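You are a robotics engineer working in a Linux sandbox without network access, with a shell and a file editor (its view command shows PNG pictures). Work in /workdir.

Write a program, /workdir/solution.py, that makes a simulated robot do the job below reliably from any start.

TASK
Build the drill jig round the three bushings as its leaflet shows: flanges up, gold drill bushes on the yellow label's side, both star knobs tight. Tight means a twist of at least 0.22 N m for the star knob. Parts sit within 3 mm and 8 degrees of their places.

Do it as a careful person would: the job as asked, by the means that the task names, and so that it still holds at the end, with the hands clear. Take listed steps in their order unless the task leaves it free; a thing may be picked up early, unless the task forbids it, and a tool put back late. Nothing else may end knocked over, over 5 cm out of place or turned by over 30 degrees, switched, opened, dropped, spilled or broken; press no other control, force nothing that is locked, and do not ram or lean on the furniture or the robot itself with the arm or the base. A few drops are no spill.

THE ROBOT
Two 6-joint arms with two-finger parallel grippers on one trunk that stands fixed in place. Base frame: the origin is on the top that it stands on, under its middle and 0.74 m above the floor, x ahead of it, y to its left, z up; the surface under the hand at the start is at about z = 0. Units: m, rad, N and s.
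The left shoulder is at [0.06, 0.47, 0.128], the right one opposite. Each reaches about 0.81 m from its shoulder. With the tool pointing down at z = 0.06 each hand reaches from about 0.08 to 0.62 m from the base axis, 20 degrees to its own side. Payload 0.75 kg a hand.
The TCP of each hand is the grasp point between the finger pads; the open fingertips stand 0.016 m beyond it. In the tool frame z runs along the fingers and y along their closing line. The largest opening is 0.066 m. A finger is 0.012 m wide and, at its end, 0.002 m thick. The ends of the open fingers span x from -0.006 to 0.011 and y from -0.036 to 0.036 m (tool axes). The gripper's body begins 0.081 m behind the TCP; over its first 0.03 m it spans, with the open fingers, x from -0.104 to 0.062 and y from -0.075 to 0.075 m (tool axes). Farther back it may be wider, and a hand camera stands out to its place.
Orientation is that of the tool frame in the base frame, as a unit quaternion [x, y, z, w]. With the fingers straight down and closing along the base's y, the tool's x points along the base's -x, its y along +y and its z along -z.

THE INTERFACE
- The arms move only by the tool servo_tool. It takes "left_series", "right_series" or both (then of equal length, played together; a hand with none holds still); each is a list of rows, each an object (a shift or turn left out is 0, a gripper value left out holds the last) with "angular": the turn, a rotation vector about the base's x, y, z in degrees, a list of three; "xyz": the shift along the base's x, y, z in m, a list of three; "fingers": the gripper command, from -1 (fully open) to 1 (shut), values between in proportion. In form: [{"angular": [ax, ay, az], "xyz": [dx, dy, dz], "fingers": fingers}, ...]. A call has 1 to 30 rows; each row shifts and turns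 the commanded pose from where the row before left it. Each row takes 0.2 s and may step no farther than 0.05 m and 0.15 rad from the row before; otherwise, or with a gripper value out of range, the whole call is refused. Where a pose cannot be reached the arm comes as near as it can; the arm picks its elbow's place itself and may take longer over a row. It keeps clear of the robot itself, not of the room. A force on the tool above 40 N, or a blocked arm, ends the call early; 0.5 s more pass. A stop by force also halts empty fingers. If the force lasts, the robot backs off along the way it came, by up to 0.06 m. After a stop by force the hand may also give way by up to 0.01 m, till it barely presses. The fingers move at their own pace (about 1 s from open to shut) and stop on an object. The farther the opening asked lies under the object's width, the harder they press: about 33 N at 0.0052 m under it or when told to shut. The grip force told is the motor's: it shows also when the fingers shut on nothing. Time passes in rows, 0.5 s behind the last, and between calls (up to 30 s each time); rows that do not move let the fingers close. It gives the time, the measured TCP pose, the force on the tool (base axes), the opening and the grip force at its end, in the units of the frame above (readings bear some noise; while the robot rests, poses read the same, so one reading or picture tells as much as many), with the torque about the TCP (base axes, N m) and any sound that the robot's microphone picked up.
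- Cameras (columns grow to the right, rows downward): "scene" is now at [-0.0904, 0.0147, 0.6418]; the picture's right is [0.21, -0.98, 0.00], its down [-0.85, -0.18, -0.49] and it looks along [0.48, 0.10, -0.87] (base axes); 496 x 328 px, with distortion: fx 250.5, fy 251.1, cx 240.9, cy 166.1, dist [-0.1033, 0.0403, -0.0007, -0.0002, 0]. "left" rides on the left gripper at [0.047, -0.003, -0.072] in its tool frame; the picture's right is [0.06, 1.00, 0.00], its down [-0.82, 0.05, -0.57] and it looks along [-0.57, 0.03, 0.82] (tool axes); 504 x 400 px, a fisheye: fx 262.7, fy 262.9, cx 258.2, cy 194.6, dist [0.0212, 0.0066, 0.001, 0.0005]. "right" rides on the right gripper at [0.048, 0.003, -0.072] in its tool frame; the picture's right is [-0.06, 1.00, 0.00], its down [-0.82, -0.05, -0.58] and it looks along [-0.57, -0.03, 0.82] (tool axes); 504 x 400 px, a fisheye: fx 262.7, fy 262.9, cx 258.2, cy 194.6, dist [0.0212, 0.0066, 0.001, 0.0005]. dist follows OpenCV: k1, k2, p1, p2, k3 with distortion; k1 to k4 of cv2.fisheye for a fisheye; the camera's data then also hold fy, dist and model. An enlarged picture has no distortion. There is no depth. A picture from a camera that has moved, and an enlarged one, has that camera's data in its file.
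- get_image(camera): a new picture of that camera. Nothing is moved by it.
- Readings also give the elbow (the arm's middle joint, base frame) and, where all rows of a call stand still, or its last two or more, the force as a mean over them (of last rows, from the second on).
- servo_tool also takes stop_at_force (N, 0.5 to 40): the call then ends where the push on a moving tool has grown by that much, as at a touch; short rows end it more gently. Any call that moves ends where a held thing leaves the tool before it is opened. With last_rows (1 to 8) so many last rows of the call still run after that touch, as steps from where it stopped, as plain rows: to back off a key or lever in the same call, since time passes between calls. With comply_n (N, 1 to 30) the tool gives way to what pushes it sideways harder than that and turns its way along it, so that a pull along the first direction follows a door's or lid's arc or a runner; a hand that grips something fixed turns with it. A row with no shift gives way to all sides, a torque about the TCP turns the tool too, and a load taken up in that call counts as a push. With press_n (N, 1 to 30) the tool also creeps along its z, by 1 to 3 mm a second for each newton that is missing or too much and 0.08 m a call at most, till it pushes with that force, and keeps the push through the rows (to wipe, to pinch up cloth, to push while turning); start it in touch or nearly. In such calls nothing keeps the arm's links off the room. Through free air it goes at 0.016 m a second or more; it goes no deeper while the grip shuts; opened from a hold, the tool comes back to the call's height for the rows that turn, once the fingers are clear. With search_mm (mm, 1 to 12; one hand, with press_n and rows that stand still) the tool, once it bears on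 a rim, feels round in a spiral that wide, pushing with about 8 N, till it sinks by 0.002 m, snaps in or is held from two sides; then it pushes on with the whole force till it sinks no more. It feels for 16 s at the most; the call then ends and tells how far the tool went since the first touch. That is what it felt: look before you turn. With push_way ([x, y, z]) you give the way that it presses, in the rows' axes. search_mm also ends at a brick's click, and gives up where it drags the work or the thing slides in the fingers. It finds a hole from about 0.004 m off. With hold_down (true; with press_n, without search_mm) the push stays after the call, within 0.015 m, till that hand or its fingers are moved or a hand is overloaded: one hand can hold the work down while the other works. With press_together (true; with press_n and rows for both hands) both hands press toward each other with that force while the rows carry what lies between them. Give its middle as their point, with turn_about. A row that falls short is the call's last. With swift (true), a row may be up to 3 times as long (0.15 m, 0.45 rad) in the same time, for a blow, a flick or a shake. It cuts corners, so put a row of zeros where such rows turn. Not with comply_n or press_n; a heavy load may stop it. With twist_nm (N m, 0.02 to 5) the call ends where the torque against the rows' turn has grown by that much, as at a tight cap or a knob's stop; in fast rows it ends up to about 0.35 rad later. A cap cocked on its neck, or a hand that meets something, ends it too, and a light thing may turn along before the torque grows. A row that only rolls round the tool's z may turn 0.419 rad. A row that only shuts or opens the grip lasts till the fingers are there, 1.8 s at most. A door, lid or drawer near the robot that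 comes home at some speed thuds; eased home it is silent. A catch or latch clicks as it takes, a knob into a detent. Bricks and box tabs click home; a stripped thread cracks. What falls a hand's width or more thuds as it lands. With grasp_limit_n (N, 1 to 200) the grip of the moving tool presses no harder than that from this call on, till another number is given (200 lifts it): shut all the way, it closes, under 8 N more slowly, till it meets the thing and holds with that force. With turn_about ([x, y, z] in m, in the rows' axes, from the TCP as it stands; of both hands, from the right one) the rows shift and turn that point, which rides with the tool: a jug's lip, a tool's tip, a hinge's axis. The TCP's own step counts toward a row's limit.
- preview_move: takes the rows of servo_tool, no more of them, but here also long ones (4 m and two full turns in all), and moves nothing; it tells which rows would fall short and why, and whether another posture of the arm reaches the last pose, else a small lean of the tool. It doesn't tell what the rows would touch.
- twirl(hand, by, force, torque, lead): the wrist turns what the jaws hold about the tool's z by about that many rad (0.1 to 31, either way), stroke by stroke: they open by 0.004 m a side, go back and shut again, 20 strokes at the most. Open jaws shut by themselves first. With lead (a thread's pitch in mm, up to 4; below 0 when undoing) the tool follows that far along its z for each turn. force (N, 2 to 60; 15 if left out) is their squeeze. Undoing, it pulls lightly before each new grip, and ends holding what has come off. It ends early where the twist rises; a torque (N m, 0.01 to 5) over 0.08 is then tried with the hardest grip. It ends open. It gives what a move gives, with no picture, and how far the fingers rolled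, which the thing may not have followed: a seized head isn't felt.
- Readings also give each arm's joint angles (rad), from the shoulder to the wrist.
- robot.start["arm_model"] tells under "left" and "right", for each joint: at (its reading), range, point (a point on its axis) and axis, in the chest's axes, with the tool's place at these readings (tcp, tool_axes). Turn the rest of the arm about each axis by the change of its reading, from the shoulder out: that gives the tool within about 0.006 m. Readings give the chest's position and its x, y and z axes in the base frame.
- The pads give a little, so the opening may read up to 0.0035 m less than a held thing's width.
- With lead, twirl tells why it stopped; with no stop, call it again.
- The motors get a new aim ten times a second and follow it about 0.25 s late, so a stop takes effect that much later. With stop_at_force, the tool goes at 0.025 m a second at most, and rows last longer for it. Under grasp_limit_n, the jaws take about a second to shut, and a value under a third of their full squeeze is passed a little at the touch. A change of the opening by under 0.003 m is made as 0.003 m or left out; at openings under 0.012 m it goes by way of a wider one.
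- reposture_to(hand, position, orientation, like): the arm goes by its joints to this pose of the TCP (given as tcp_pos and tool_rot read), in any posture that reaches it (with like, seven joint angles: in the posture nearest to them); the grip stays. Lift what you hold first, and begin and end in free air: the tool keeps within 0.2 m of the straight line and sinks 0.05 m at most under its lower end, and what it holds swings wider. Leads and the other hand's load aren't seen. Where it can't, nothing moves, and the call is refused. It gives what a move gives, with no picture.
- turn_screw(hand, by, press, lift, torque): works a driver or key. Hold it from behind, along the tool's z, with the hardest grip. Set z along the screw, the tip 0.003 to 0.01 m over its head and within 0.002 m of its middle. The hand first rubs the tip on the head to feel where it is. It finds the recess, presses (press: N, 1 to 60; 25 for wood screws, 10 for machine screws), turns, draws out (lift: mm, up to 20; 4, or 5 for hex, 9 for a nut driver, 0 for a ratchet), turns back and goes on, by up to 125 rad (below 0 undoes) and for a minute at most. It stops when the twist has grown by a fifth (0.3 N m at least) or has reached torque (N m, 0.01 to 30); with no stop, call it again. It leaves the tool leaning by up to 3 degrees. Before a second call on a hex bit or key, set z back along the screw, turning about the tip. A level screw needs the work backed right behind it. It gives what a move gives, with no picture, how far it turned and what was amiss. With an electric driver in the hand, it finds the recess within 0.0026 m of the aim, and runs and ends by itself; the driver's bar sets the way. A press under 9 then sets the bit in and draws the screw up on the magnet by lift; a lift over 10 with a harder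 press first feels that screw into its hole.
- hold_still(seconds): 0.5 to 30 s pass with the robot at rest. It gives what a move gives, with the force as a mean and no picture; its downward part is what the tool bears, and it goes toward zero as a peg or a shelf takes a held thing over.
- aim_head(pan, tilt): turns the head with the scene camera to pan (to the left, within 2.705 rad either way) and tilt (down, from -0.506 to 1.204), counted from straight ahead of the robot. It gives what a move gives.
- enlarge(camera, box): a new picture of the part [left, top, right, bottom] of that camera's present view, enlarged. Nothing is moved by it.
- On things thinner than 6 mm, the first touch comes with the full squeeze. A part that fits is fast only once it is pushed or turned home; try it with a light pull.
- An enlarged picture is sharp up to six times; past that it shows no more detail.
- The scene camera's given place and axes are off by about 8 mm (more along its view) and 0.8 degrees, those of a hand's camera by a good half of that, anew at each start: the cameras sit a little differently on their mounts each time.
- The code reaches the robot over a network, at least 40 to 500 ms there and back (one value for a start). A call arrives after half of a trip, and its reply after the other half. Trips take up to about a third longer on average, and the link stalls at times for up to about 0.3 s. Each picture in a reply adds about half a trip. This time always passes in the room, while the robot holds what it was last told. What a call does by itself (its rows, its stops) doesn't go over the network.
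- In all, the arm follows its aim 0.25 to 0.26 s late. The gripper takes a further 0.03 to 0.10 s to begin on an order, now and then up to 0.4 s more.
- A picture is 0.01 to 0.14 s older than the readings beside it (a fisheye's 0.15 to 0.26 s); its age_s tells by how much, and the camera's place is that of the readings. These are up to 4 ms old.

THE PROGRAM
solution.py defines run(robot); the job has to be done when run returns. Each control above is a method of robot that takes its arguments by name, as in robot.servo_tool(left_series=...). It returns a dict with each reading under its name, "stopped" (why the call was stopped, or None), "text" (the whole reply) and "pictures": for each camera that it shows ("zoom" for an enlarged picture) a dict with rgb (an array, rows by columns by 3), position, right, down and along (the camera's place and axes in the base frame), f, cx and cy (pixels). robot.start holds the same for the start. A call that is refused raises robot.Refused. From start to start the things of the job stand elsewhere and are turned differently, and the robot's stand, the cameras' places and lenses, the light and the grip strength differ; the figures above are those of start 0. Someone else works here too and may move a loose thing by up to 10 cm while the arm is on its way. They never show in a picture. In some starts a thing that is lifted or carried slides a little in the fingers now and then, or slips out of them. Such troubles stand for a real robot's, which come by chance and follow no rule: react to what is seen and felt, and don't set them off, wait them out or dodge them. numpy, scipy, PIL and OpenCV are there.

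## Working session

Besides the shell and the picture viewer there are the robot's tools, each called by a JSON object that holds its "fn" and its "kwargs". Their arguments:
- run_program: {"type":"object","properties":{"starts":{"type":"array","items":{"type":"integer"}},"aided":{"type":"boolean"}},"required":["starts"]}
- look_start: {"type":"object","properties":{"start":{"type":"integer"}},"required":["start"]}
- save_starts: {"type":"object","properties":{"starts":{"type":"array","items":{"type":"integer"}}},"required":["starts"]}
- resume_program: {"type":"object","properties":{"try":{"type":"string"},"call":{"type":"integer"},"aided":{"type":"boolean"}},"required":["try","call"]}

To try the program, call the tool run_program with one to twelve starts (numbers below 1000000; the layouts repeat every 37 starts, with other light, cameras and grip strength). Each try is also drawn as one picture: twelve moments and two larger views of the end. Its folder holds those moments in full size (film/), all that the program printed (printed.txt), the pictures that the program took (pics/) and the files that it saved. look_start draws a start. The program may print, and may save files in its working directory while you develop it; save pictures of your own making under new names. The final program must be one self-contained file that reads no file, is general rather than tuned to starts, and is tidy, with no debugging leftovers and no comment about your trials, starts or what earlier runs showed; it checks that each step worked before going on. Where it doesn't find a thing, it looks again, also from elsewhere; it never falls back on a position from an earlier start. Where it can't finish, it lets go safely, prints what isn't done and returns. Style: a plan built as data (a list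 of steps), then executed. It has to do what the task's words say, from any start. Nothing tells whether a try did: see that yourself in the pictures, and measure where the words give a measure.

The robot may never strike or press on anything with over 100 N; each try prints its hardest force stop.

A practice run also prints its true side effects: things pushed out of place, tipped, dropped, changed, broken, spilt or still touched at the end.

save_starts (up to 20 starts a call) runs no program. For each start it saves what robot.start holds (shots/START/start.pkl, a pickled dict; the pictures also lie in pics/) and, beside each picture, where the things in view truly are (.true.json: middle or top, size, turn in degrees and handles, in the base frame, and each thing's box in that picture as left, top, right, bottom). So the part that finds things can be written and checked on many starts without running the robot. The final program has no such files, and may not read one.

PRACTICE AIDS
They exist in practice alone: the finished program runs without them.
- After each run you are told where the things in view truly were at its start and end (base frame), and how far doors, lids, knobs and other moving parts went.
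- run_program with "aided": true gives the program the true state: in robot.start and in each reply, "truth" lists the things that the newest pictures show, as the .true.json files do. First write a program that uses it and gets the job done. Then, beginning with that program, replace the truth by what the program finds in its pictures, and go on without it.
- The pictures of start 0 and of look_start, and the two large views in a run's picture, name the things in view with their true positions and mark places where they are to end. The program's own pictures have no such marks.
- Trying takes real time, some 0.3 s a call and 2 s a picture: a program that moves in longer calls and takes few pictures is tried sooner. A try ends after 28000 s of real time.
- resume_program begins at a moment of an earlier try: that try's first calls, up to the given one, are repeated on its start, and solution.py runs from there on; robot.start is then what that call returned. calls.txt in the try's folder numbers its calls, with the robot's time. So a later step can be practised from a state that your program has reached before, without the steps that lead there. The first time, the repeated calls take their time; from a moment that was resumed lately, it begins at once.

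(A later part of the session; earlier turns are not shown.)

View /workdir/m.png

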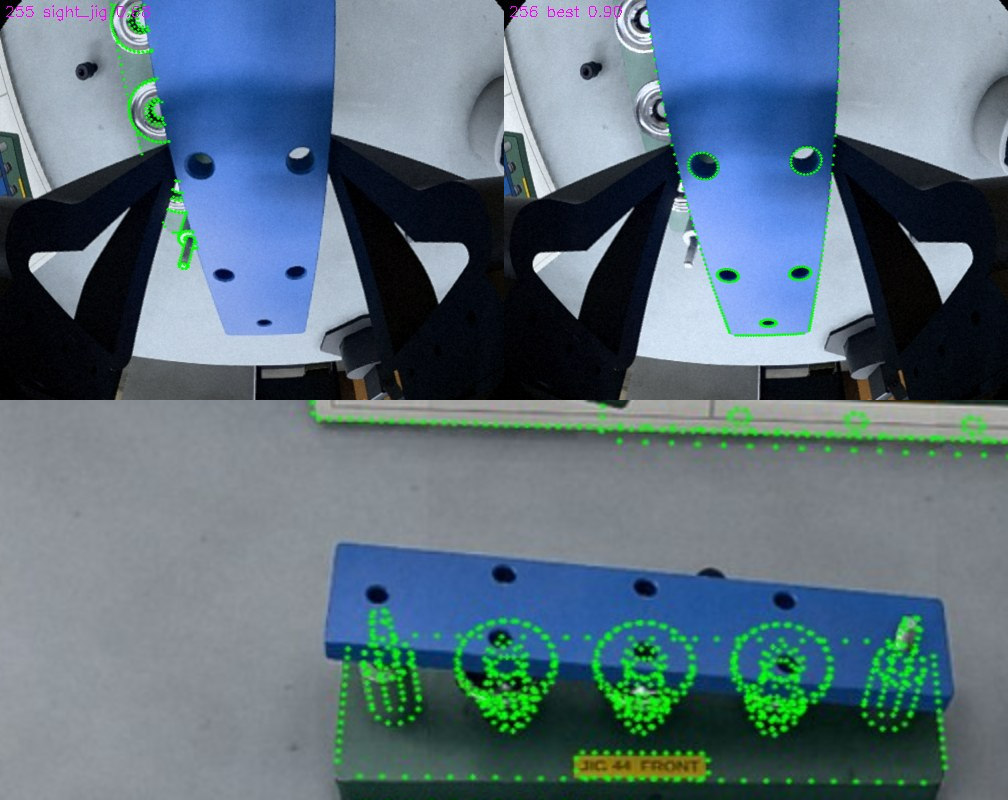

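```bash
cd /workdir/dev; wc -l src/*; cat src/60_job*
```

```text
   80 src/10_geometry.py
  216 src/20_shapes.py
  120 src/25_parts.py
  186 src/30_vision.py
  173 src/35_survey.py
  263 src/40_arm.py
   67 src/45_calibration.py
  188 src/50_planner.py
  547 src/60_job.py
 1840 total


# ---------------------------------------------------------------- the plan

@dataclass(frozen=True)
class Step:
    """A skill of Job, applied to parts of one kind and their seats: x, y, z (mm) and yaw (degrees) on the base."""
    skill: str
    kind: Kind
    seats: tuple


KNOB_SEATS = tuple((x, 0, 81, 0) for x in STUDS)
PLAN = [
    Step("fit", SPIGOT, tuple((x, 0, 10, 0) for x in NESTS)),
    Step("fit", BUSHING, tuple((x, 0, 34, 0) for x in NESTS)),
    Step("fit", PILLAR, tuple((x, 0, 24, 0) for x in STUDS)),
    Step("fit", PLATE, ((0, 0, 60, 0),)),
    Step("fit", WASHER, tuple((x, 0, 72, -90) for x in STUDS)),
    Step("fit", KNOB, KNOB_SEATS),
    Step("tighten", KNOB, KNOB_SEATS),
    Step("fit", GOLD, tuple((x, -ROW, 61, 0) for x in NESTS)),
    Step("fit", BLACK, tuple((x, ROW, 61, 0) for x in NESTS)),
]
LEAD = 1.25 * MM / (2 * np.pi)   # how far a knob sinks for each rad
STROKE = 4 * np.pi / 3           # four lobes
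TIGHT = 0.4                      # N m as read, which includes the wrist's friction
PATIENCE = 14                    # attempts that one step may take


def seat_pose(seat):
    return standing(*np.array(seat[:3]) * MM, np.radians(seat[3]))


def level(T, z=0.0):
    return standing(*T[:2, 3], z, yaw_of(T))


def turned(T, angles, heights=(0,)):
    return [nudged(T, (0, 0, z * MM, 0, 0, np.radians(angle))) for z in heights for angle in angles]


# ---------------------------------------------------------------- the bench

class Bench:
    """What is known of the things on the bench, and the ways of getting about and looking at them."""

    def __init__(self, robot):
        self.robot = robot
        self.arms = [Arm(robot, side) for side in ("left", "right")]
        self.scene_correction = pose()
        self.base = None
        self.fixtures, self.loose, self.refuted = [], [], []
        self.fitted = {}    # (kind, seat): pose on the base

    def things(self):
        fitted = [Thing(kind, self.base.T @ T) for (kind, _), T in self.fitted.items()]
        return [self.base] + self.fixtures + self.loose + fitted

    def jig(self):
        return Group([(BASE.shape, pose())] + [(kind.shape, T) for (kind, _), T in self.fitted.items()])

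    def wanted(self):
        return {step.kind: sum((step.kind, seat) not in self.fitted for seat in step.seats) for step in PLAN}

    def travel(self, arm, T):
        """Lifts the hand, crosses the bench clear of everything tall, and ends over T or at it."""
        load = (arm.hold, arm.held.kind) if arm.held else ()
        path = arm.rise(CRUISE - lowest(arm.tool(), *load))
        end = arm.solve(cruising(T, *load))
        if end is None:
            raise Trouble("a pose lies out of reach")
        room = Room(self.fixtures, self.arms)
        hulls = HAND + [member[0] for member in arm.fingers().members]
        if arm.held:
            hulls.append(Hull(moved(arm.hold, arm.held.kind.shape.bounds) / MM))
        routes = [[end]]
        for x, y, z in ((0.28, 0.2, 0.18), (0.22, 0.12, 0.25), (0.3, 0.35, 0.25)):
            via = arm.solve(pose((x, np.sign(arm.shoulder[1]) * y, z), pointing(0)))
            routes.append([np.r_[via[:5], (path[-1][5] + end[5]) / 2], end])
        ways = []
        for stops in routes:
            way = [q for a, b in zip([path[-1]] + stops, stops) for q in arm.swing(a, b)]
            ways.append((min(room.gap(arm.tool(q), hulls, 0.25) for q in way[::2]), way))
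            if ways[-1][0] > 0.02:
                break
        arm.follow(path + max(ways, key=lambda way: way[0])[1])

    def park(self, *arms):
        for arm in arms:
            T = pose((0.33, arm.shoulder[1], 0.26), pointing(0))
            if norm(difference(arm.tool(), T)[:3]) > 0.03:
                self.travel(arm, T)

    def visit(self, arm, T):
        """Parks the other arm and brings this one to T."""
        self.park(*(other for other in self.arms if other is not arm))
        self.travel(arm, T)
        if norm(difference(arm.tool(), T)[:3]) > 0.008:
            arm.move(T)

    def viewpoints(self, arm, targets, distances):
        """Poses, high over the bench, from which the hand's camera looks at one of the targets."""
        room, poses = Room(self.things(), self.arms), []
        for yaw, lean, target, distance in itertools.product(np.radians(ROUND[::2]), (-0.35, 0, 0.25), targets, distances):
            R = pointing(yaw, lean)
            tool = pose(target - R @ moved(arm.mount, UP * distance), R)
            if lowest(tool) > CRUISE and arm.strain(tool) < 0.5 and room.hand_gap(tool) >= 0.03:
                poses.append(tool)
        return poses

    def look_at(self, target, distances, away=None):
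        """Brings a hand's camera to look down at a point, from the side that faces away. Gives the arm, or None."""
        options = [(arm, tool) for arm in self.arms for tool in self.viewpoints(arm, [target], distances)]
        if not options:
            return None

        def cost(option):
            arm, tool = option
            view = (tool @ arm.mount)[:3, 2]
            return view[2] + 0.3 * norm(tool[:3, 3] - arm.tool()[:3, 3]) + (0 if away is None else unit(view[:2]) @ away[:2])

        arm, tool = min(options, key=cost)
        self.visit(arm, tool)
        return arm

    def overview(self):
        """The scene camera's picture of the bench, and a sharper one stitched from enlargements."""
        def take(data):
            picture = Picture(data)
            picture.T = self.scene_correction @ picture.told
            return picture

        self.park(*self.arms)
        wide = take(self.robot.get_image(camera="scene")["pictures"]["scene"])
        pixels = np.clip(wide.pixels(grid(np.linspace(-0.09, 0.66, 6), np.linspace(-0.62, 0.62, 6), [0])), 0, wide.size)
        xs, ys = (np.linspace(a, b, n + 1) for a, b, n in zip(pixels.min(0), pixels.max(0), (4, 2)))
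        tiles = []
        for (left, right), (top, bottom) in itertools.product(zip(xs, xs[1:]), zip(ys, ys[1:])):
            corners = np.clip([left - 3, top - 3, right + 3, bottom + 3], 0, np.tile(wide.size, 2))
            tiles.append(take(self.robot.enlarge(camera="scene", box=[int(v) for v in corners])["pictures"]["zoom"]))
        return wide, stitch(wide, tiles)

    def find_base(self):
        """Finds the base and its label with the scene camera, turning the head if need be."""
        for pan, tilt in ((0, 1.1), (0.15, 1.0), (-0.15, 1.2)):
            self.robot.aim_head(pan=pan, tilt=tilt)
            wide, sharp = self.overview()
            masks = colours(sharp)
            fit = find_large(sharp, BASE, masks["green"], (0, 0, 0.015), (0,))
            T = label_side(sharp, masks["gold"], fit.T)
            if fit.support > 0.45 and T is not None:
                return wide, sharp, refine(sharp, BASE.shape, T, slack((5, 5, 6), (1, 1, 1)))
        raise Trouble("the base was not found")

    def find_fixtures(self, wide, sharp):
        fits = {LEAFLET: find_large(wide, LEAFLET, colours(wide)["blue"], (0.027, -0.103, 0.044), (np.pi / 2, -np.pi / 2)),
                RACK: find_large(sharp, RACK, colours(sharp)["wood"], (0, 0, 0.015), (0, np.pi / 2))}
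        found = [Thing(kind, level(fit.T)) for kind, fit in fits.items() if fit.support > 0.5]
        self.fixtures = found + [old for old in self.fixtures if all(old.kind is not new.kind for new in found)]

    def guesses_in(self, picture, known, centre, reach):
        """Guesses at the loose parts in a picture, other than the known ones."""
        wanted, plates = self.wanted(), []
        picture.blockers += robot_solids(self.arms) + [(t.kind.shape, t.T) for t in self.fixtures if t.kind is LEAFLET]
        if wanted[PLATE] and all(thing.kind is not PLATE for thing in known):
            fit = find_large(picture, PLATE, colours(picture)["blue"], (0, 0, 0.01), (0,))
            flat = fit.T[2, 3] < 0.008 and lean_of(fit.T) < 0.06
            plates = [Thing(PLATE, level(fit.T) if flat else fit.T, fit.support)] * bool(fit.support > 0.55)
        return plates + find_small(picture, [kind for kind in SMALL if wanted[kind]], known + plates, centre, reach)

    def find_loose(self, sharp):
        """Finds the loose parts in the scene's picture, and looks with the hands for those that it leaves in doubt."""
        self.loose, wanted = [], self.wanted()
        guesses = [guess for guess in self.guesses_in(sharp, self.things(), np.zeros(2), np.inf)
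                   if not any(guess.kind is old.kind and norm(guess.middle - old.middle) < 0.008
                              and abs(lean_of(guess.T) - lean_of(old.T)) < 0.5 for old in self.refuted)]
        targets = list(grid((0.08, 0.28, 0.48), (-0.45, -0.15, 0.15, 0.45), [0.012]))
        while True:
            self.loose = likeliest(guesses, wanted)
            doubtful = [thing for thing in self.loose if thing.score < 0.52]
            if not targets or len(self.loose) - len(doubtful) == sum(wanted.values()):
                return
            hints = np.array([thing.middle for thing in doubtful + self.refuted[-1:]] or [self.base.T[:3, 3]])
            target = targets.pop(int(np.argmin([norm(hints - target).min() for target in targets])))
            arm = self.look_at(target, (0.25, 0.3, 0.35))
            if arm:
                known = [thing for thing in self.things() if thing not in doubtful]
                guesses += self.guesses_in(arm.look(), known, target, np.array([0.2, 0.2]))

    def calibrate_arms(self):
        """Calibrates the hands' cameras on the fingers, and the arms on widely differing views of the base."""
        sightings, rough = [], self.base.T
        for arm in self.arms:
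            poses = self.viewpoints(arm, moved(rough, [(-0.05, 0, 0.02), (0.05, 0, 0.02)]), (0.25, 0.3))
            mounted, count = False, 0
            for tool in varied(arm, poses, 5, 3):
                self.visit(arm, tool)
                picture = arm.look()
                mounted = mounted or fit_mount(arm, picture)
                guesses = turned(self.base.T, np.linspace(-5, 5, 7), (-12, 0, 12))
                fit = locate(picture, BASE.shape, guesses, 0.045, slack((10, 10, 10), (2, 2, 2)))
                if mounted and fit.support > 0.5:
                    sightings.append(sighting(arm, fit))
                    self.base.T, count = calibrate(self.arms, sightings, rough), count + 1
                if count == 5:
                    break
            if count < 3:
                raise Trouble(f"the {arm.side} hand's camera did not find the base")

    def get_ready(self):
        """Finds the base, calibrates both arms and all cameras on it, and then finds the parts."""
        for arm in self.arms:
            arm.spread(OPENING)
        wide, sharp, seen = self.find_base()
        self.base = Thing(BASE, level(seen.T))
        self.find_fixtures(wide, sharp)
        self.calibrate_arms()
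        self.scene_correction = scene_correction(sharp, seen, self.base.T) @ self.scene_correction
        wide.T = sharp.T = self.scene_correction @ wide.told
        self.find_fixtures(wide, sharp)
        self.find_loose(sharp)

    def survey(self):
        """Finds everything afresh."""
        wide, sharp = self.overview()
        doubt = slack((4, 4, 3), (0.5, 0.5, 2))
        here = locate(sharp, self.jig(), [self.base.T], 0.008, doubt)
        anywhere = locate(sharp, self.jig(), turned(self.base.T, range(-45, 46, 3)), 0.12, doubt)
        if anywhere.support > here.support + 0.15:
            self.base.T = level(anywhere.T)
        self.find_fixtures(wide, sharp)
        self.find_loose(sharp)

    def sight_jig(self, arm, reach):
        """Where the hand's camera sees the jig."""
        picture = arm.look()
        if arm.held:
            picture.blockers.append((arm.held.kind.shape, arm.tool() @ arm.hold))
        guesses = turned(self.base.T, np.linspace(-1.8, 1.8, 5) if reach > 0.01 else [0])
        fit = locate(picture, self.jig(), guesses, reach, slack((3, 3, 2), (0.4, 0.4, 1)))
        if fit.support < 0.35:
            raise Trouble("the jig is not where it was")
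        self.base.T = level(fit.T)
        return fit.T

    def sight_held(self, arm):
        """Measures how the held thing sits in the fingers, and tells whether it was seen there."""
        kind, T = arm.held.kind, arm.tool() @ arm.hold
        shape = kind.shape
        picture = arm.look(None if kind is PLATE else moved(T, shape.middle + 1.3 * (shape.bounds - shape.middle)))
        tool, pinch = arm.tool(), pose(np.array(kind.pinch) * MM)

        def best(tilts, depths, reach, doubt):
            guesses = [tool @ pinch @ pose(UP * z * MM, (0, np.radians(tilt), 0)) @ inverse(pinch) @ arm.hold
                       for tilt in tilts for z in depths]
            return locate(picture, shape, guesses, reach, slack((2, 0.5, 2), (1, doubt, 2), tool))

        fit = best([0], (-3, 0, 3), 0.005, 2)
        if fit.support < 0.48:
            slid = best(range(-30, 31, 6), (-6, -2, 2, 6), 0.009, 4)
            fit = slid if slid.support > fit.support + 0.04 else fit
        if fit.support > 0.3:
            arm.hold = inverse(tool) @ fit.T
        return fit.support > 0.3

    def sight_seat(self, arm, kind, seat):
        """The pose, on the base, of the part that the hand's camera sees at a seat, and how well it fits."""
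        known = self.fitted.pop((kind, seat), None)
        try:
            shape, place = kind.shape, seat_pose(seat)
            picture = arm.look()
            both = Group([(self.jig(), pose())] + [(shape, place if known is None else known)] * (kind is not KNOB))
            picture.blockers += [(shape, self.base.T @ shifted(place, UP * z * MM)) for z in (0, 9) if kind is KNOB]
            jig = locate(picture, both, [self.base.T], 0.01, slack((3, 3, 2), (0.4, 0.4, 1))).T
            if kind is not PLATE:
                picture = arm.look(Thing(kind, jig @ place).surroundings)
            picture.blockers.append((self.jig(), jig))
        finally:
            if known is not None:
                self.fitted[kind, seat] = known
        guesses = turned(jig @ place, range(0, 60, 10), (0, 4, 8)) if kind is KNOB else [jig @ place]
        fit = locate(picture, shape, guesses, 0.004, slack((1, 1, 2 if kind is KNOB else 1), (0.3, 0.3, 3)))
        return jig, Thing(kind, inverse(jig) @ fit.T, fit.support)


# ---------------------------------------------------------------- the job

class Job(Bench):
    """The skills that carry out the plan."""

    def __init__(self, robot):
        super().__init__(robot)
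        self.tight = set()

    def open_seats(self, step):
        done = self.fitted if step.skill == "fit" else self.tight
        return [seat for seat in step.seats if (step.kind, seat) not in done]

    def pick(self, move):
        """Looks at the thing from close by, pinches it and lifts it a little."""
        arm, thing, kind = move.arm, move.thing, move.thing.kind
        width, waist = thing.waist
        arm.spread(max(move.opening, 0.05))
        self.visit(arm, move.grip @ pose(-UP * (0.06 if kind is not PLATE else 0.09)))
        picture = arm.look(None if kind is PLATE else thing.surroundings)
        turns = [0] if kind.alike is ROUND and abs(thing.T[2, 2]) > 0.9 else [-10, -5, 0, 5, 10]
        fit = locate(picture, kind.shape, turned(thing.T, turns, (-4, 2)), 0.018, slack((4, 4, 2), (0.4, 0.4, 4)))
        if fit.support < 0.4:
            self.refuted.append(thing)
            raise Trouble(f"the {kind.name} is not where it was")
        turn = about_z(difference(fit.T, thing.T)[5] * (len(turns) > 1))
        thing.T = pose(fit.T[:3, 3], turn @ thing.T[:3, :3])
        grip = gripping(thing, turn @ move.grip[:3, :3])
        if abs(arm.width - move.opening) > 0.004:
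            arm.spread(move.opening)
        arm.move(grip @ pose(-UP * 0.025))
        arm.move(grip, 0.01)
        for _ in range(2):
            error = norm(difference(arm.tool(), grip)[:3])
            if error > 7 * MM:
                raise Trouble(f"the fingers met something at the {kind.name}")
            if error > 1.8 * MM:
                arm.move(grip)
        thing.T = facing(thing, arm.tool())
        hold = inverse(arm.tool()) @ thing.T
        arm.spread(0)
        if abs(arm.width - (width - 1) * MM) > 4.5 * MM:
            raise Trouble(f"the fingers missed the {kind.name}")
        arm.held, arm.hold = thing, shifted(hold, [0, -moved(hold, waist)[1], 0])
        self.loose.remove(thing)
        arm.doubt += 3 * (kind is PLATE)
        arm.move(shifted(arm.tool(), UP * 0.025), 0.012)

    def let_go(self, arm, lift=0.03):
        arm.spread(min(arm.width + 0.012, OPENING))
        arm.held, arm.doubt = None, arm.doubt + 1
        arm.move(shifted(arm.tool(), UP * 0.02), 0.008)
        arm.follow(arm.rise(lift - 0.02))

    def set_down(self, arm, T):
        """Puts the held thing down on the bench, in the pose T."""
        thing = arm.held
        self.travel(arm, T @ inverse(arm.hold))
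        planned = arm.hold
        self.sight_held(arm)
        tool = T @ inverse(arm.hold)
        if arm.strain(tool) == np.inf or min(moved(tool, hull.corners)[:, 2].min() for hull in HAND) < 0.005:
            tool = shifted(T @ inverse(planned), T[:3, 3] - (T @ inverse(planned) @ arm.hold)[:3, 3])
        arm.move(shifted(tool, UP * 0.02))
        arm.move(shifted(tool, UP * 0.007), 0.008)
        for depth in (2, 6, 10):
            arm.move(shifted(tool, -UP * depth * MM), 0.003, free=False)
            if arm.tool()[2, 3] - tool[2, 3] > (2.5 - depth) * MM:
                break
        thing.T = shifted(T, (arm.tool() @ arm.hold - T)[:3, 3] * [1, 1, 0])
        self.loose.append(thing)
        self.let_go(arm)

    def insert(self, arm, place):
        """Lowers the held part into its place on the base, and tells whether it went home."""
        kind = arm.held.kind
        entry, jig = kind.entry * MM, self.base.T

        def at(height, offset=(0, 0)):
            return jig @ shifted(place, (*offset, height)) @ inverse(arm.hold)

        def position():
            return (inverse(jig) @ arm.tool() @ arm.hold)[:3, 3] - place[:3, 3]

        side = np.sign(jig[:3, 1] @ (arm.shoulder - jig[:3, 3]))
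        self.travel(arm, at(entry + 0.02, (0, 0.065 * side * (kind is PLATE))))
        jig = self.sight_jig(arm, 0.025)
        if not self.sight_held(arm):
            raise Trouble(f"the {kind.name} was not seen in the fingers")
        arm.move(at(entry + 0.02))
        if kind is not PLATE:
            jig = self.sight_jig(arm, 0.005)
        if kind is KNOB:
            place = place @ standing(0, 0, 0, round((arm.roll + STROKE / 2) / (np.pi / 3)) * np.pi / 3)
            arm.follow(arm.swing(arm.q, arm.solve(at(entry + 0.02))))
        for height in (12, 7, 3, 9, 5, 2.5):
            arm.move(at(entry + height * MM), 0.01)
            if height < 4 and norm(position()[:2]) < 1.5 * MM:
                break
        arm.move(at(entry - (0.005 if kind is KNOB else 0.008)), 0.003, free=False)
        if kind is KNOB:
            return arm.twist(STROKE, twist_nm=0.15)
        if position()[2] > entry - 0.004:
            arm.press(10, search_mm=5)
        if position()[2] > entry - 0.004:
            return False
        if position()[2] > 0.002:
            offset = np.clip(position()[:2], -0.003, 0.003) / 2 if kind is not WASHER else place[:2, 0] * MM
            arm.move(at(-0.003, offset), 0.006, free=False)
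        if position()[2] > 0.003:
            arm.press(12)
        return position()[2] < 0.004

    def check_seat(self, arm, kind, seat):
        """Looks whether a part sits in its seat, and takes note of it."""
        jig, seen = self.sight_seat(arm, kind, seat)
        error = difference(seen.T, seat_pose(seat))
        if seen.score < 0.4:
            return False
        self.loose = [thing for thing in self.loose if thing.kind is not kind or not clash(thing, Thing(kind, jig @ seen.T))]
        if norm(error[:2]) < 2.5 * MM and (kind is KNOB or error[2] < 3 * MM) and (kind is not WASHER or abs(error[5]) < 0.1):
            self.fitted[kind, seat] = seen.T if kind is KNOB else seat_pose(seat)
        else:
            self.loose.append(Thing(kind, jig @ seen.T))
        return True

    def fit(self, step):
        """Makes the next move that the step's parts need: into a seat, or out of the way."""
        kind, centre = step.kind, self.base.T[:3, 3]
        goals = {seat: self.base.T @ seat_pose(seat) for seat in self.open_seats(step)}
        parts = sorted((thing for thing in self.loose if thing.kind is kind), key=lambda t: (not t.upright, -t.score))
        if not parts:
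            raise Trouble(f"no {kind.name} was found")
        riders = [t for t in self.loose if kind is PLATE and t.kind is not PLATE and t.middle[2] > parts[0].middle[2]
                  and level_under(t.middle, parts) > 0]
        move = self.next_move(riders, [], centre) if riders else self.next_move(parts, list(goals.values()), centre)
        self.pick(move)
        seat = next((seat for seat, goal in goals.items() if goal is move.goal), None)
        if seat is None:
            return self.set_down(move.arm, move.end)
        for _ in range(3):
            if self.insert(move.arm, seat_pose(seat) @ inverse(move.goal) @ move.end):
                self.let_go(move.arm, 0.055)
                if not self.check_seat(move.arm, kind, seat):
                    raise Trouble(f"the {kind.name} was not seen in its seat")
                return
        raise Trouble(f"the {kind.name} did not go home")

    def next_move(self, parts, goals, centre):
        for part in parts:
            move = route(self.arms, self.things(), part, goals, centre)
            if move:
                return move
        for part in parts:
            move = clearing(self.arms, self.things(), self.loose, part, goals, centre)
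            if move:
                return move
        raise Trouble(f"no {parts[0].kind.name} can be reached")

    def tighten(self, step):
        """Turns a knob down its stud, stroke by stroke, till it is tight."""
        seat = self.open_seats(step)[0]
        knob, centre = Thing(KNOB, self.base.T @ self.fitted[KNOB, seat]), self.base.T[:3, 3]
        options = [(arm, gripping(knob, pointing(yaw))) for arm in self.arms for yaw in np.radians(ROUND)]
        arm, tool = min(options, key=lambda o: o[0].strain(o[1]) + 10 * o[1][:2, 0] @ (centre[:2] - knob.T[:2, 3]))
        arm.spread(0.056)
        self.visit(arm, shifted(tool, UP * 0.055))
        jig, seen = self.sight_seat(arm, KNOB, seat)
        if seen.score < 0.4:
            del self.fitted[KNOB, seat]
            raise Trouble("the star knob is not on its stud")
        knob.T = level(jig @ seen.T, (jig @ seen.T)[2, 3])
        to_go = (seen.T[2, 3] - seat[2] * MM) / LEAD
        for _ in range(18):
            grips = [gripping(knob, pointing(yaw_of(knob.T) + turn)) for turn in np.radians(KNOB.holds)]
            grip = min(grips, key=lambda T: abs(arm.sign * arm.solve(T)[5] + STROKE / 2))
            arm.wind_back(grip)
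            arm.spread(0)
            if abs(arm.width - KNOB.width * MM) > 4 * MM:
                raise Trouble("the fingers missed the star knob")
            before = arm.roll
            free = arm.twist(STROKE, 0.4 if to_go > STROKE + 8 else 0.148, twist_nm=0.15)
            tight = not free and self.pull_tight(arm)
            angle = arm.roll - before
            knob.T, to_go = knob.T @ standing(0, 0, -LEAD * angle * (to_go > 0), -angle), to_go - angle
            if tight:
                break
            arm.spread(0.049)
        self.let_go(arm, 0.055)
        self.visit(arm, shifted(tool, UP * 0.05))
        _, seen = self.sight_seat(arm, KNOB, seat)
        self.fitted[KNOB, seat] = seen.T
        if not tight or seen.T[2, 3] - seat[2] * MM > 4 * MM:
            raise Trouble("the star knob did not come tight on its washer")
        self.tight.add((KNOB, seat))

    def pull_tight(self, arm):
        """Turns on in small steps, and tells whether the twist has reached its mark."""
        step = 0.03
        for _ in range(14):
            if arm.roll > 2.85 or not arm.twist(step):
                return False
            if arm.torque() > TIGHT:
                return True
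            step = np.clip(0.7 * (TIGHT - arm.torque()), 0.03, 0.1)
        return False

    def empty_hands(self):
        """Puts back what the hands still hold, opens them and lifts them."""
        for arm in self.arms:
            if arm.held:
                arm.play([{"fingers": 1}])
                if arm.width > 0.005:
                    self.set_down(arm, arm.held.T)
                arm.held = None
            if lowest(arm.tool()) < CRUISE - 0.01:
                arm.spread(min(arm.width + 0.012, OPENING))
                arm.follow(arm.rise(CRUISE - lowest(arm.tool())))
            arm.spread(OPENING)

    def recover(self, step):
        """Gets back to a known state: hands empty, everything found afresh, the step's open seats looked at."""
        self.empty_hands()
        self.survey()
        if step.skill == "fit" and len([t for t in self.loose if t.kind is step.kind and not level_under(t.middle, [self.base])]) < len(self.open_seats(step)):
            for seat in self.open_seats(step):
                arm = self.look_at(moved(self.base.T, seat_pose(seat)[:3, 3] + UP * 0.01), (0.16, 0.2, 0.24))
                if arm:
                    self.check_seat(arm, step.kind, seat)

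    def next_step(self):
        return next((step for step in PLAN if self.open_seats(step)), None)

    def carry_out(self):
        """Works through the plan, starting afresh after each trouble, till it is done or a step has had its attempts."""
        attempts, trouble = dict.fromkeys(PLAN, 0), None
        while self.next_step():
            step = self.next_step()
            attempts[step] += 1
            if attempts[step] > PATIENCE:
                return
            try:
                if trouble:
                    self.recover(step)
                    trouble = None
                if self.open_seats(step):
                    getattr(self, step.skill)(step)
            except (Trouble, self.robot.Refused) as error:
                trouble = error
                print(f"Trying again: {trouble}.")


def run(robot):
    job = Job(robot)
    job.get_ready()
    job.carry_out()
    job.empty_hands()
    job.park(*job.arms)
    for step in PLAN:
        if job.open_seats(step):
            print(f"Not done: {step.skill} {step.kind.name} ({len(job.open_seats(step))} of {len(step.seats)}).")
```

```bash
cd /workdir/dev; cat src/10_geometry* src/20_shapes* src/25_parts*
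```

```text
"""Builds the drill jig round the three bushings, step by step as its leaflet shows."""
import itertools
from dataclasses import dataclass, field
from functools import cached_property, lru_cache

import cv2
import numpy as np
from scipy.optimize import least_squares
from scipy.spatial import ConvexHull, cKDTree
from scipy.spatial.transform import Rotation

MM = 0.001
UP = np.array([0.0, 0.0, 1.0])


# ---------------------------------------------------------------- rigid motions (4 x 4 matrices)

def pose(place=(0, 0, 0), turn=(0, 0, 0)):
    """A rigid motion from a place and a rotation vector or matrix."""
    T = np.eye(4)
    turn = np.asarray(turn, float)
    T[:3, :3] = turn if turn.ndim == 2 else cv2.Rodrigues(turn)[0]
    T[:3, 3] = place
    return T


def standing(x, y, z=0.0, yaw=0.0):
    return pose((x, y, z), (0, 0, yaw))


def inverse(T):
    return pose(-T[:3, :3].T @ T[:3, 3], T[:3, :3].T)


def moved(T, points):
    return np.asarray(points) @ T[:3, :3].T + T[:3, 3]


def shifted(T, shift):
    return pose(T[:3, 3] + shift, T[:3, :3])


def nudged(T, change):
    """The pose after a shift and a turn about its own origin, both in base axes."""
    return pose(T[:3, 3] + change[:3], pose(turn=change[3:])[:3, :3] @ T[:3, :3])


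def rotvec(matrix):
    return Rotation.from_matrix(matrix[:3, :3]).as_rotvec()


def difference(A, B):
    """Shift and turn, in base axes, that take pose B to pose A."""
    return np.r_[A[:3, 3] - B[:3, 3], rotvec(A[:3, :3] @ B[:3, :3].T)]


def yaw_of(T):
    return np.arctan2(T[1, 0], T[0, 0])


def lean_of(T):
    return np.arccos(np.clip(T[2, 2], -1, 1))


def wrapped(angle, period=2 * np.pi):
    return (angle + period / 2) % period - period / 2


def unit(v):
    return v / np.maximum(np.linalg.norm(v, axis=-1, keepdims=True), 1e-12)


def norm(v):
    return np.linalg.norm(v, axis=-1)


def slopes(function, x, step=1e-6):
    """The Jacobian of a function at x."""
    at = function(x)
    return np.stack([(function(x + step * e) - at) / step for e in np.eye(len(x))], 1)


# ---------------------------------------------------------------- shapes

def arc(radius, z, step, centre=(0, 0), span=(0, 2 * np.pi)):
    """Points and tangents along a level arc."""
    n = max(3, int(radius * (span[1] - span[0]) / step))
    a = span[0] + (np.arange(n) + 0.5) / n * (span[1] - span[0])
    return (np.c_[centre[0] + radius * np.cos(a), centre[1] + radius * np.sin(a), np.full(n, z)],
            np.c_[-np.sin(a), np.cos(a), np.zeros(n)])


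def line(a, b, step):
    """Points and tangents along a straight edge."""
    a, b = np.asarray(a, float), np.asarray(b, float)
    n = max(1, int(norm(b - a) / step))
    return a + (np.arange(n)[:, None] + 0.5) / n * (b - a), np.tile(unit(b - a), (n, 1))


def joined(curves):
    return tuple(np.vstack([np.zeros((0, 3))] + [curve[k] for curve in curves]) for k in (0, 1))


def grid(*axes):
    return np.stack(np.meshgrid(*axes, indexing="ij"), -1).reshape(-1, len(axes))


class Shape:
    """A solid within the box low..high, with the methods inside(points) and edges(eye, step)."""

    @property
    def middle(self):
        return (self.low + self.high) / 2

    @cached_property
    def skin(self):
        """Points spread just under the surface."""
        cell = max(0.7 * MM, (self.high - self.low).max() / 50)
        points = grid(*(np.linspace(a + 0.3 * MM, b - 0.3 * MM, int((b - a) / cell) + 2)
                        for a, b in zip(self.low, self.high)))
        points = points[self.inside(points)]
        return points[~self.inside(points[:, None] + cell * np.r_[np.eye(3), -np.eye(3)]).all(1)]

    @cached_property
    def cloud(self):
        """The skin, thinned out."""
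        return self.skin[np.unique(np.round(self.skin / (3 * MM)), axis=0, return_index=True)[1]]

    @cached_property
    def bounds(self):
        return grid(*zip(self.low, self.high))

    def hides(self, points, eye):
        """Which of the points are hidden from the eye by this solid."""
        way = unit(eye - points) + 1e-9
        a, b = (self.low - points) / way, (self.high - points) / way
        enter = np.maximum(np.minimum(a, b).max(1), 0)
        leave = np.maximum(a, b).min(1)
        hidden = leave > enter
        part = np.linspace(0.1, 1, 40) ** 2
        along = enter[hidden, None] + (leave - enter)[hidden, None] * part
        hidden[hidden] = self.inside(points[hidden, None] + along[..., None] * way[hidden, None]).any(1)
        return hidden


class Lathe(Shape):
    """A solid of revolution about z, from its outline of (radius, height) in mm."""
    CELL = 0.1 * MM

    def __init__(self, outline):
        self.outline = np.array(outline, float) * MM
        self.radius, self.height = self.outline.max(0)
        self.low = np.array([-self.radius, -self.radius, 0])
        self.high = np.array([self.radius, self.radius, self.height])
        cells = np.round(self.outline / self.CELL).astype(np.int32) + [0, 3]
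        solid = cv2.fillPoly(np.zeros(cells.max(0)[::-1] + 4, np.uint8), [cells], 1)
        self.section = cv2.erode(solid, np.ones((5, 5))) > 0

    def inside(self, points):
        rows, columns = self.section.shape
        row = np.clip(points[..., 2] / self.CELL + 3.5, 0, rows - 1).astype(int)
        column = np.minimum(np.hypot(points[..., 0], points[..., 1]) / self.CELL + 0.5, columns - 1)
        return self.section[row, column.astype(int)]

    def edges(self, eye, step):
        curves = [arc(r, z, step) for r, z in self.outline if r > 0]
        distance, bearing = np.hypot(eye[0], eye[1]), np.arctan2(eye[1], eye[0])
        for (r0, z0), (r1, z1) in zip(self.outline, self.outline[1:]):
            if z1 - z0 > 3 * MM and r0 == r1 and distance > r0:
                for a in bearing + np.array([-1, 1]) * np.arccos(r0 / distance):
                    x, y = r0 * np.cos(a), r0 * np.sin(a)
                    curves.append(line((x, y, z0), (x, y, z1), step))
        return joined(curves)


class Washer(Lathe):
    """A disc with a slot that opens towards +x."""
    SLOT = 4.6 * MM

    def in_slot(self, points, margin):
        return np.hypot(np.minimum(points[..., 0], 0), points[..., 1]) < self.SLOT + margin

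    def inside(self, points):
        return super().inside(points) & ~self.in_slot(points, 0.2 * MM)

    def edges(self, eye, step):
        points, tangents = super().edges(eye, step)
        keep = ~self.in_slot(points, 0)
        curves = [(points[keep], tangents[keep])]
        mouth = np.sqrt(self.radius ** 2 - self.SLOT ** 2)
        for z in (0, self.height):
            curves.append(arc(self.SLOT, z, step, span=(np.pi / 2, 3 * np.pi / 2)))
            curves += [line((0, y, z), (mouth, y, z), step) for y in (-self.SLOT, self.SLOT)]
        curves += [line((mouth, y, 0), (mouth, y, self.height), step) for y in (-self.SLOT, self.SLOT)]
        return joined(curves)


class Knob(Shape):
    """A six-lobed star, with one lobe towards +x, on a round hub."""

    def __init__(self, hub, radius, wave, bevel, height):
        self.hub, self.radius, self.wave = hub, radius * MM, wave * MM
        self.bevel, self.height = bevel * MM, height * MM
        self.low = np.array([-self.radius, -self.radius, 0])
        self.high = np.array([self.radius, self.radius, self.height])

    def rim(self, angle):
        return self.radius - self.wave * (1 - np.cos(6 * angle))

    def inside(self, points):
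        x, y, z = np.moveaxis(points, -1, 0)
        gap = self.rim(np.arctan2(y, x)) - np.hypot(x, y)
        star = ((np.minimum(gap, self.height - z) > 0.2 * MM) & (z > self.hub.height + 0.2 * MM)
                & (gap + self.height - z > self.bevel + 0.3 * MM))
        return star | self.hub.inside(points)

    def edges(self, eye, step):
        a = np.linspace(0, 2 * np.pi, int(7 * self.radius / step), endpoint=False)
        curves = [self.hub.edges(eye, step)]
        for inset, z in ((0, self.hub.height), (0, self.height - self.bevel), (self.bevel, self.height)):
            r = self.rim(a) - inset
            points = np.c_[r * np.cos(a), r * np.sin(a), np.full(len(a), z)]
            curves.append((points, unit(np.roll(points, -1, 0) - np.roll(points, 1, 0))))
        return joined(curves)


class Slab(Shape):
    """A flat bar along x with rounded corners, holes (x, y, radius) and a label; sizes in mm."""

    def __init__(self, size, corner, bevel, holes, chamfer, label=()):
        self.half = np.array(size[:2]) * MM / 2
        self.height, self.corner, self.bevel = size[2] * MM, corner * MM, bevel * MM
        self.holes, self.chamfer = np.array(holes) * MM, chamfer * MM
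        self.label = [np.array([x * MM, y * MM, self.height]) for x, y in label]
        self.low, self.high = np.r_[-self.half, 0], np.r_[self.half, self.height]

    def inside(self, points):
        rim = norm(np.maximum(np.abs(points[..., :2]) - self.half + self.corner, 0)) - self.corner
        top = points[..., 2] - self.height
        return (np.maximum(rim, top) < -0.2 * MM) & (rim + top < -self.bevel - 0.3 * MM) & (points[..., 2] > 0)

    def edges(self, eye, step):
        (a, b), c, top, bevel = self.half, self.corner, self.height, self.bevel
        curves = [line(p, q, step) for p, q in zip(self.label, self.label[1:] + self.label[:1])]
        for s, (inset, z) in itertools.product((-1, 1), ((0, 2 * bevel), (0.75 * bevel, top - 0.25 * bevel))):
            curves.append(line((c - a, s * (b - inset), z), (a - c, s * (b - inset), z), 2 * step))
            curves.append(line((s * (a - inset), c - b, z), (s * (a - inset), b - c, z), step))
        for x, y, r in self.holes:
            curves += [arc(r, top - self.chamfer, step / 1.5, (x, y)), arc(r + self.chamfer, top, step / 1.5, (x, y))]
        return joined(curves)


class Hull(Shape):
    """The convex solid round some corners, with a list of straight edges to look for; in mm."""

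    def __init__(self, corners, lines=()):
        self.corners, self.lines = np.array(corners) * MM, np.array(lines) * MM
        self.low, self.high = self.corners.min(0), self.corners.max(0)
        self.faces = np.unique(ConvexHull(self.corners).equations.round(7), axis=0)

    def distance(self, points):
        """At least how far outside the points lie."""
        return (points @ self.faces[:, :3].T + self.faces[:, 3]).max(-1)

    def inside(self, points):
        return self.distance(points) < 0

    def hides(self, points, eye):
        here = points @ self.faces[:, :3].T + self.faces[:, 3] + 0.5 * MM
        there = self.faces[:, :3] @ eye + self.faces[:, 3] + 0.5 * MM
        crossing = here / np.where(here == there, 1e-12, here - there)
        enter = np.where(here > 0, np.where(there < 0, crossing, 2), 0).max(1)
        return enter < np.where((here <= 0) & (there > 0), crossing, 1).min(1)

    def edges(self, eye, step):
        return joined([line(a, b, step) for a, b in self.lines])


class Group(Shape):
    """Several shapes, each with its pose in a common frame."""

    def __init__(self, members):
        self.members = [(shape, T, inverse(T)) for shape, T in members]
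        corners = np.vstack([moved(T, shape.bounds) for shape, T in members])
        self.low, self.high = corners.min(0), corners.max(0)

    @cached_property
    def skin(self):
        return np.vstack([moved(T, shape.skin) for shape, T, _ in self.members])

    def hides(self, points, eye):
        return np.any([shape.hides(moved(back, points), moved(back, eye)) for shape, _, back in self.members], 0)

    def edges(self, eye, step):
        curves = [(shape.edges(moved(back, eye), step), T) for shape, T, back in self.members]
        return joined([(moved(T, points), tangents @ T[:3, :3].T) for (points, tangents), T in curves])


# ---------------------------------------------------------------- the things on the bench (mm)

ROUND = tuple(range(0, 360, 15))


@dataclass(frozen=True, eq=False)
class Kind:
    """A kind of thing. Its frame has z up from its foot."""
    name: str
    shape: Shape
    colour: str
    painted: tuple = (0, 99)   # heights between which it has that colour
    width: float = 0           # between the fingers that hold it
    grip: float = 0            # height at which they hold it
    upturned: tuple = ()       # that width and height when it stands on its head
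    pinch: tuple = (3.5, 0, 12)  # where in the tool's frame that point then lies
    holds: tuple = ROUND       # yaws of the hand to the thing, in degrees, at which they can
    alike: tuple = ROUND       # yaws at which it looks the same
    pitches: tuple = (0,)      # leans, in degrees, at which it can rest
    entry: float = 0           # how far over its seat it begins to engage


@dataclass(eq=False)
class Thing:
    kind: Kind
    T: np.ndarray
    score: float = 0.0

    @property
    def middle(self):
        return moved(self.T, self.kind.shape.middle)

    @property
    def upright(self):
        return lean_of(self.T) < 0.3

    @property
    def waist(self):
        """Its width (mm) between the fingers, and the point of its own frame at which they hold it."""
        width, height = lean_of(self.T) > 2.7 and self.kind.upturned or (self.kind.width, self.kind.grip)
        return width, UP * height * MM

    @property
    def surroundings(self):
        return self.middle + (self.kind.shape.high[0] + 0.012) * grid((-1, 1), (-1, 1), (-0.5, 0.5))


def box(xs, ys, zs):
    return grid(xs, ys, zs).tolist()


def leaflet_shape():
    """A folded card whose front rises from the y axis and leans towards +x."""
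    def spot(across, up):
        return up * np.sin(0.55), across, up * np.cos(0.55)
    corners = [spot(y, up) for y in (-212, 212) for up in (0, 300)] + [(310, -212, 0), (310, 212, 0)]
    lines = [(spot(y, 0), spot(y, 300)) for y in (-212, 212)] + [(spot(-212, up), spot(212, up)) for up in (0, 300)]
    return Hull(corners, lines)


STUDS, NESTS, ROW = (-115, 115), (-62, 0, 62), 18
LABEL = [(-30.2, -39.1), (30.2, -39.1), (30.2, -25.5), (-30.2, -25.5)]
SOLE = Slab((280, 80, 24), 6, 0.45, [(x, 0, 6.15) for x in NESTS], 0.6, LABEL)
STUD = Lathe([(0, 0), (3.9, 0), (3.9, 65.2), (3.1, 66), (0, 66)])
DRILL_BUSH = Lathe([(2, 0), (3.6, 0), (4.35, 0.75), (4.35, 11), (7.5, 11), (7.5, 20), (6.5, 21), (3.4, 21), (2, 19.6)])

BASE = Kind("base", Group([(SOLE, pose())] + [(STUD, standing(x * MM, 0, SOLE.height)) for x in STUDS]), "green")
RACK = Kind("rack", Slab((150, 140, 22), 6, 1, [(x, y, 5.3) for x in (-50, 0, 50) for y in (-47.5, 0, 47.5)], 1), "wood")
LEAFLET = Kind("leaflet", leaflet_shape(), "blue")
PLATE = Kind("plate", Slab((270, 56, 12), 3, 0.5, [(x, 0, 4.3) for x in STUDS]
                           + [(x, y, 4.55) for x in NESTS for y in (-ROW, ROW)], 0.8),
             "blue", width=56, grip=7.5, holds=(0, 180), alike=(0, 180), entry=30)
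SPIGOT = Kind("spigot", Lathe([(0, 0), (4.9, 0), (6.1, 1.2), (6.1, 14), (11.5, 14), (12, 14.5), (12, 23.4), (11.45, 23.95),
                               (7.75, 23.95), (7.75, 41.95), (5.7, 44), (0, 44)]),
              "black", (15, 23), width=15.5, grip=33, upturned=(12.2, 7), pitches=(0, 90, 180), entry=14)
BUSHING = Kind("bushing", Lathe([(7.9, 0), (14.05, 0), (14.05, 20.45), (22, 20.45), (22, 25.2), (21.2, 26), (9.45, 26),
                                 (7.9, 24.45)]), "grey", width=44, grip=21, upturned=(28.1, 9),
               pitches=(0, 69, 180), entry=20)
PILLAR = Kind("pillar", Lathe([(4.25, 0), (11, 0), (11, 35.45), (10.45, 36), (5.55, 36), (4.25, 34.7)]),
              "grey", width=22, grip=25, pitches=(0, 90), entry=66)
WASHER = Kind("washer", Washer([(0, 0), (17, 0), (17, 8), (16, 9), (0, 9)]), "grey", width=34, grip=7,
              holds=tuple(a + b for a in (0, 180) for b in (-45, -22, 0, 22, 45)), alike=(0,), entry=18)
KNOB = Kind("star knob", Knob(Lathe([(0, 0), (8.8, 0), (8.8, 15.9), (0, 15.9)]), 19.3, 1.95, 1.85, 26), "red", (16, 26),
            width=37, grip=21, upturned=(17.6, 6), pinch=(0, 0, 7), holds=ROUND[::4], alike=ROUND[::4],
            pitches=(0, 64, 180), entry=9)
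GOLD, BLACK = (Kind(colour + " drill bush", DRILL_BUSH, colour, width=15, grip=17.5, upturned=(15, 14),
                    pitches=(0, 90, 180), entry=11) for colour in ("gold", "black"))
SMALL = (SPIGOT, BUSHING, PILLAR, WASHER, KNOB, GOLD, BLACK)


def post(radius, height, lean=0):
    return Hull([(x + lean * z, y, z) for x, y, _ in arc(radius, 0, radius / 2)[0] for z in (0, height)])


POLE = Group([(post(60, 40), pose()), (post(28, 450, -0.25), pose())])
ARM_FOOT = Group([(post(112, 22), pose()), (post(75, 170), pose())])


# ---------------------------------------------------------------- the gripper (mm, in the tool's frame)

OPENING = 66 * MM
HAND = [Hull(box((-35, 35), (-78, 78), (-125, -75))),
        Hull(box((-104, 0), (-35, 35), [-81]) + box((-125, 0), (-35, 35), (-160, -111))),
        Hull(box((0, 60), (-20, 20), [-62]) + box((0, 75), (-20, 20), (-120, -85))), Hull(box((-42, 42), (-42, 42), (-240, -120)))]


@lru_cache(maxsize=None)
def fingers(narrow, wide):
    """The room that the fingers sweep between two openings."""
    hulls = []
    for s in (-1, 1):
        def section(xs, inner, outer, z):
            return box(xs, (s * (narrow / 2 + inner), s * (wide / 2 + outer)), [z])
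        tip, waist = section((-0.5, 9.5), 0, 0.53, 16.9), section((-17.6, 19.06), 4.73, 20.6, -30)
        shin = np.add(0.32 * np.array(tip[3]), 0.68 * np.array(waist[3]))
        hulls.append(Hull(tip + waist, [(tip[0], tip[2]), (tip[0], waist[0]), (tip[3], shin)]))
        hulls.append(Hull(waist + section((-27, 29), 6, 27, -45) + section((-27, 29), 7.5, 27, -75)))
    return Group([(hull, pose()) for hull in hulls])
```

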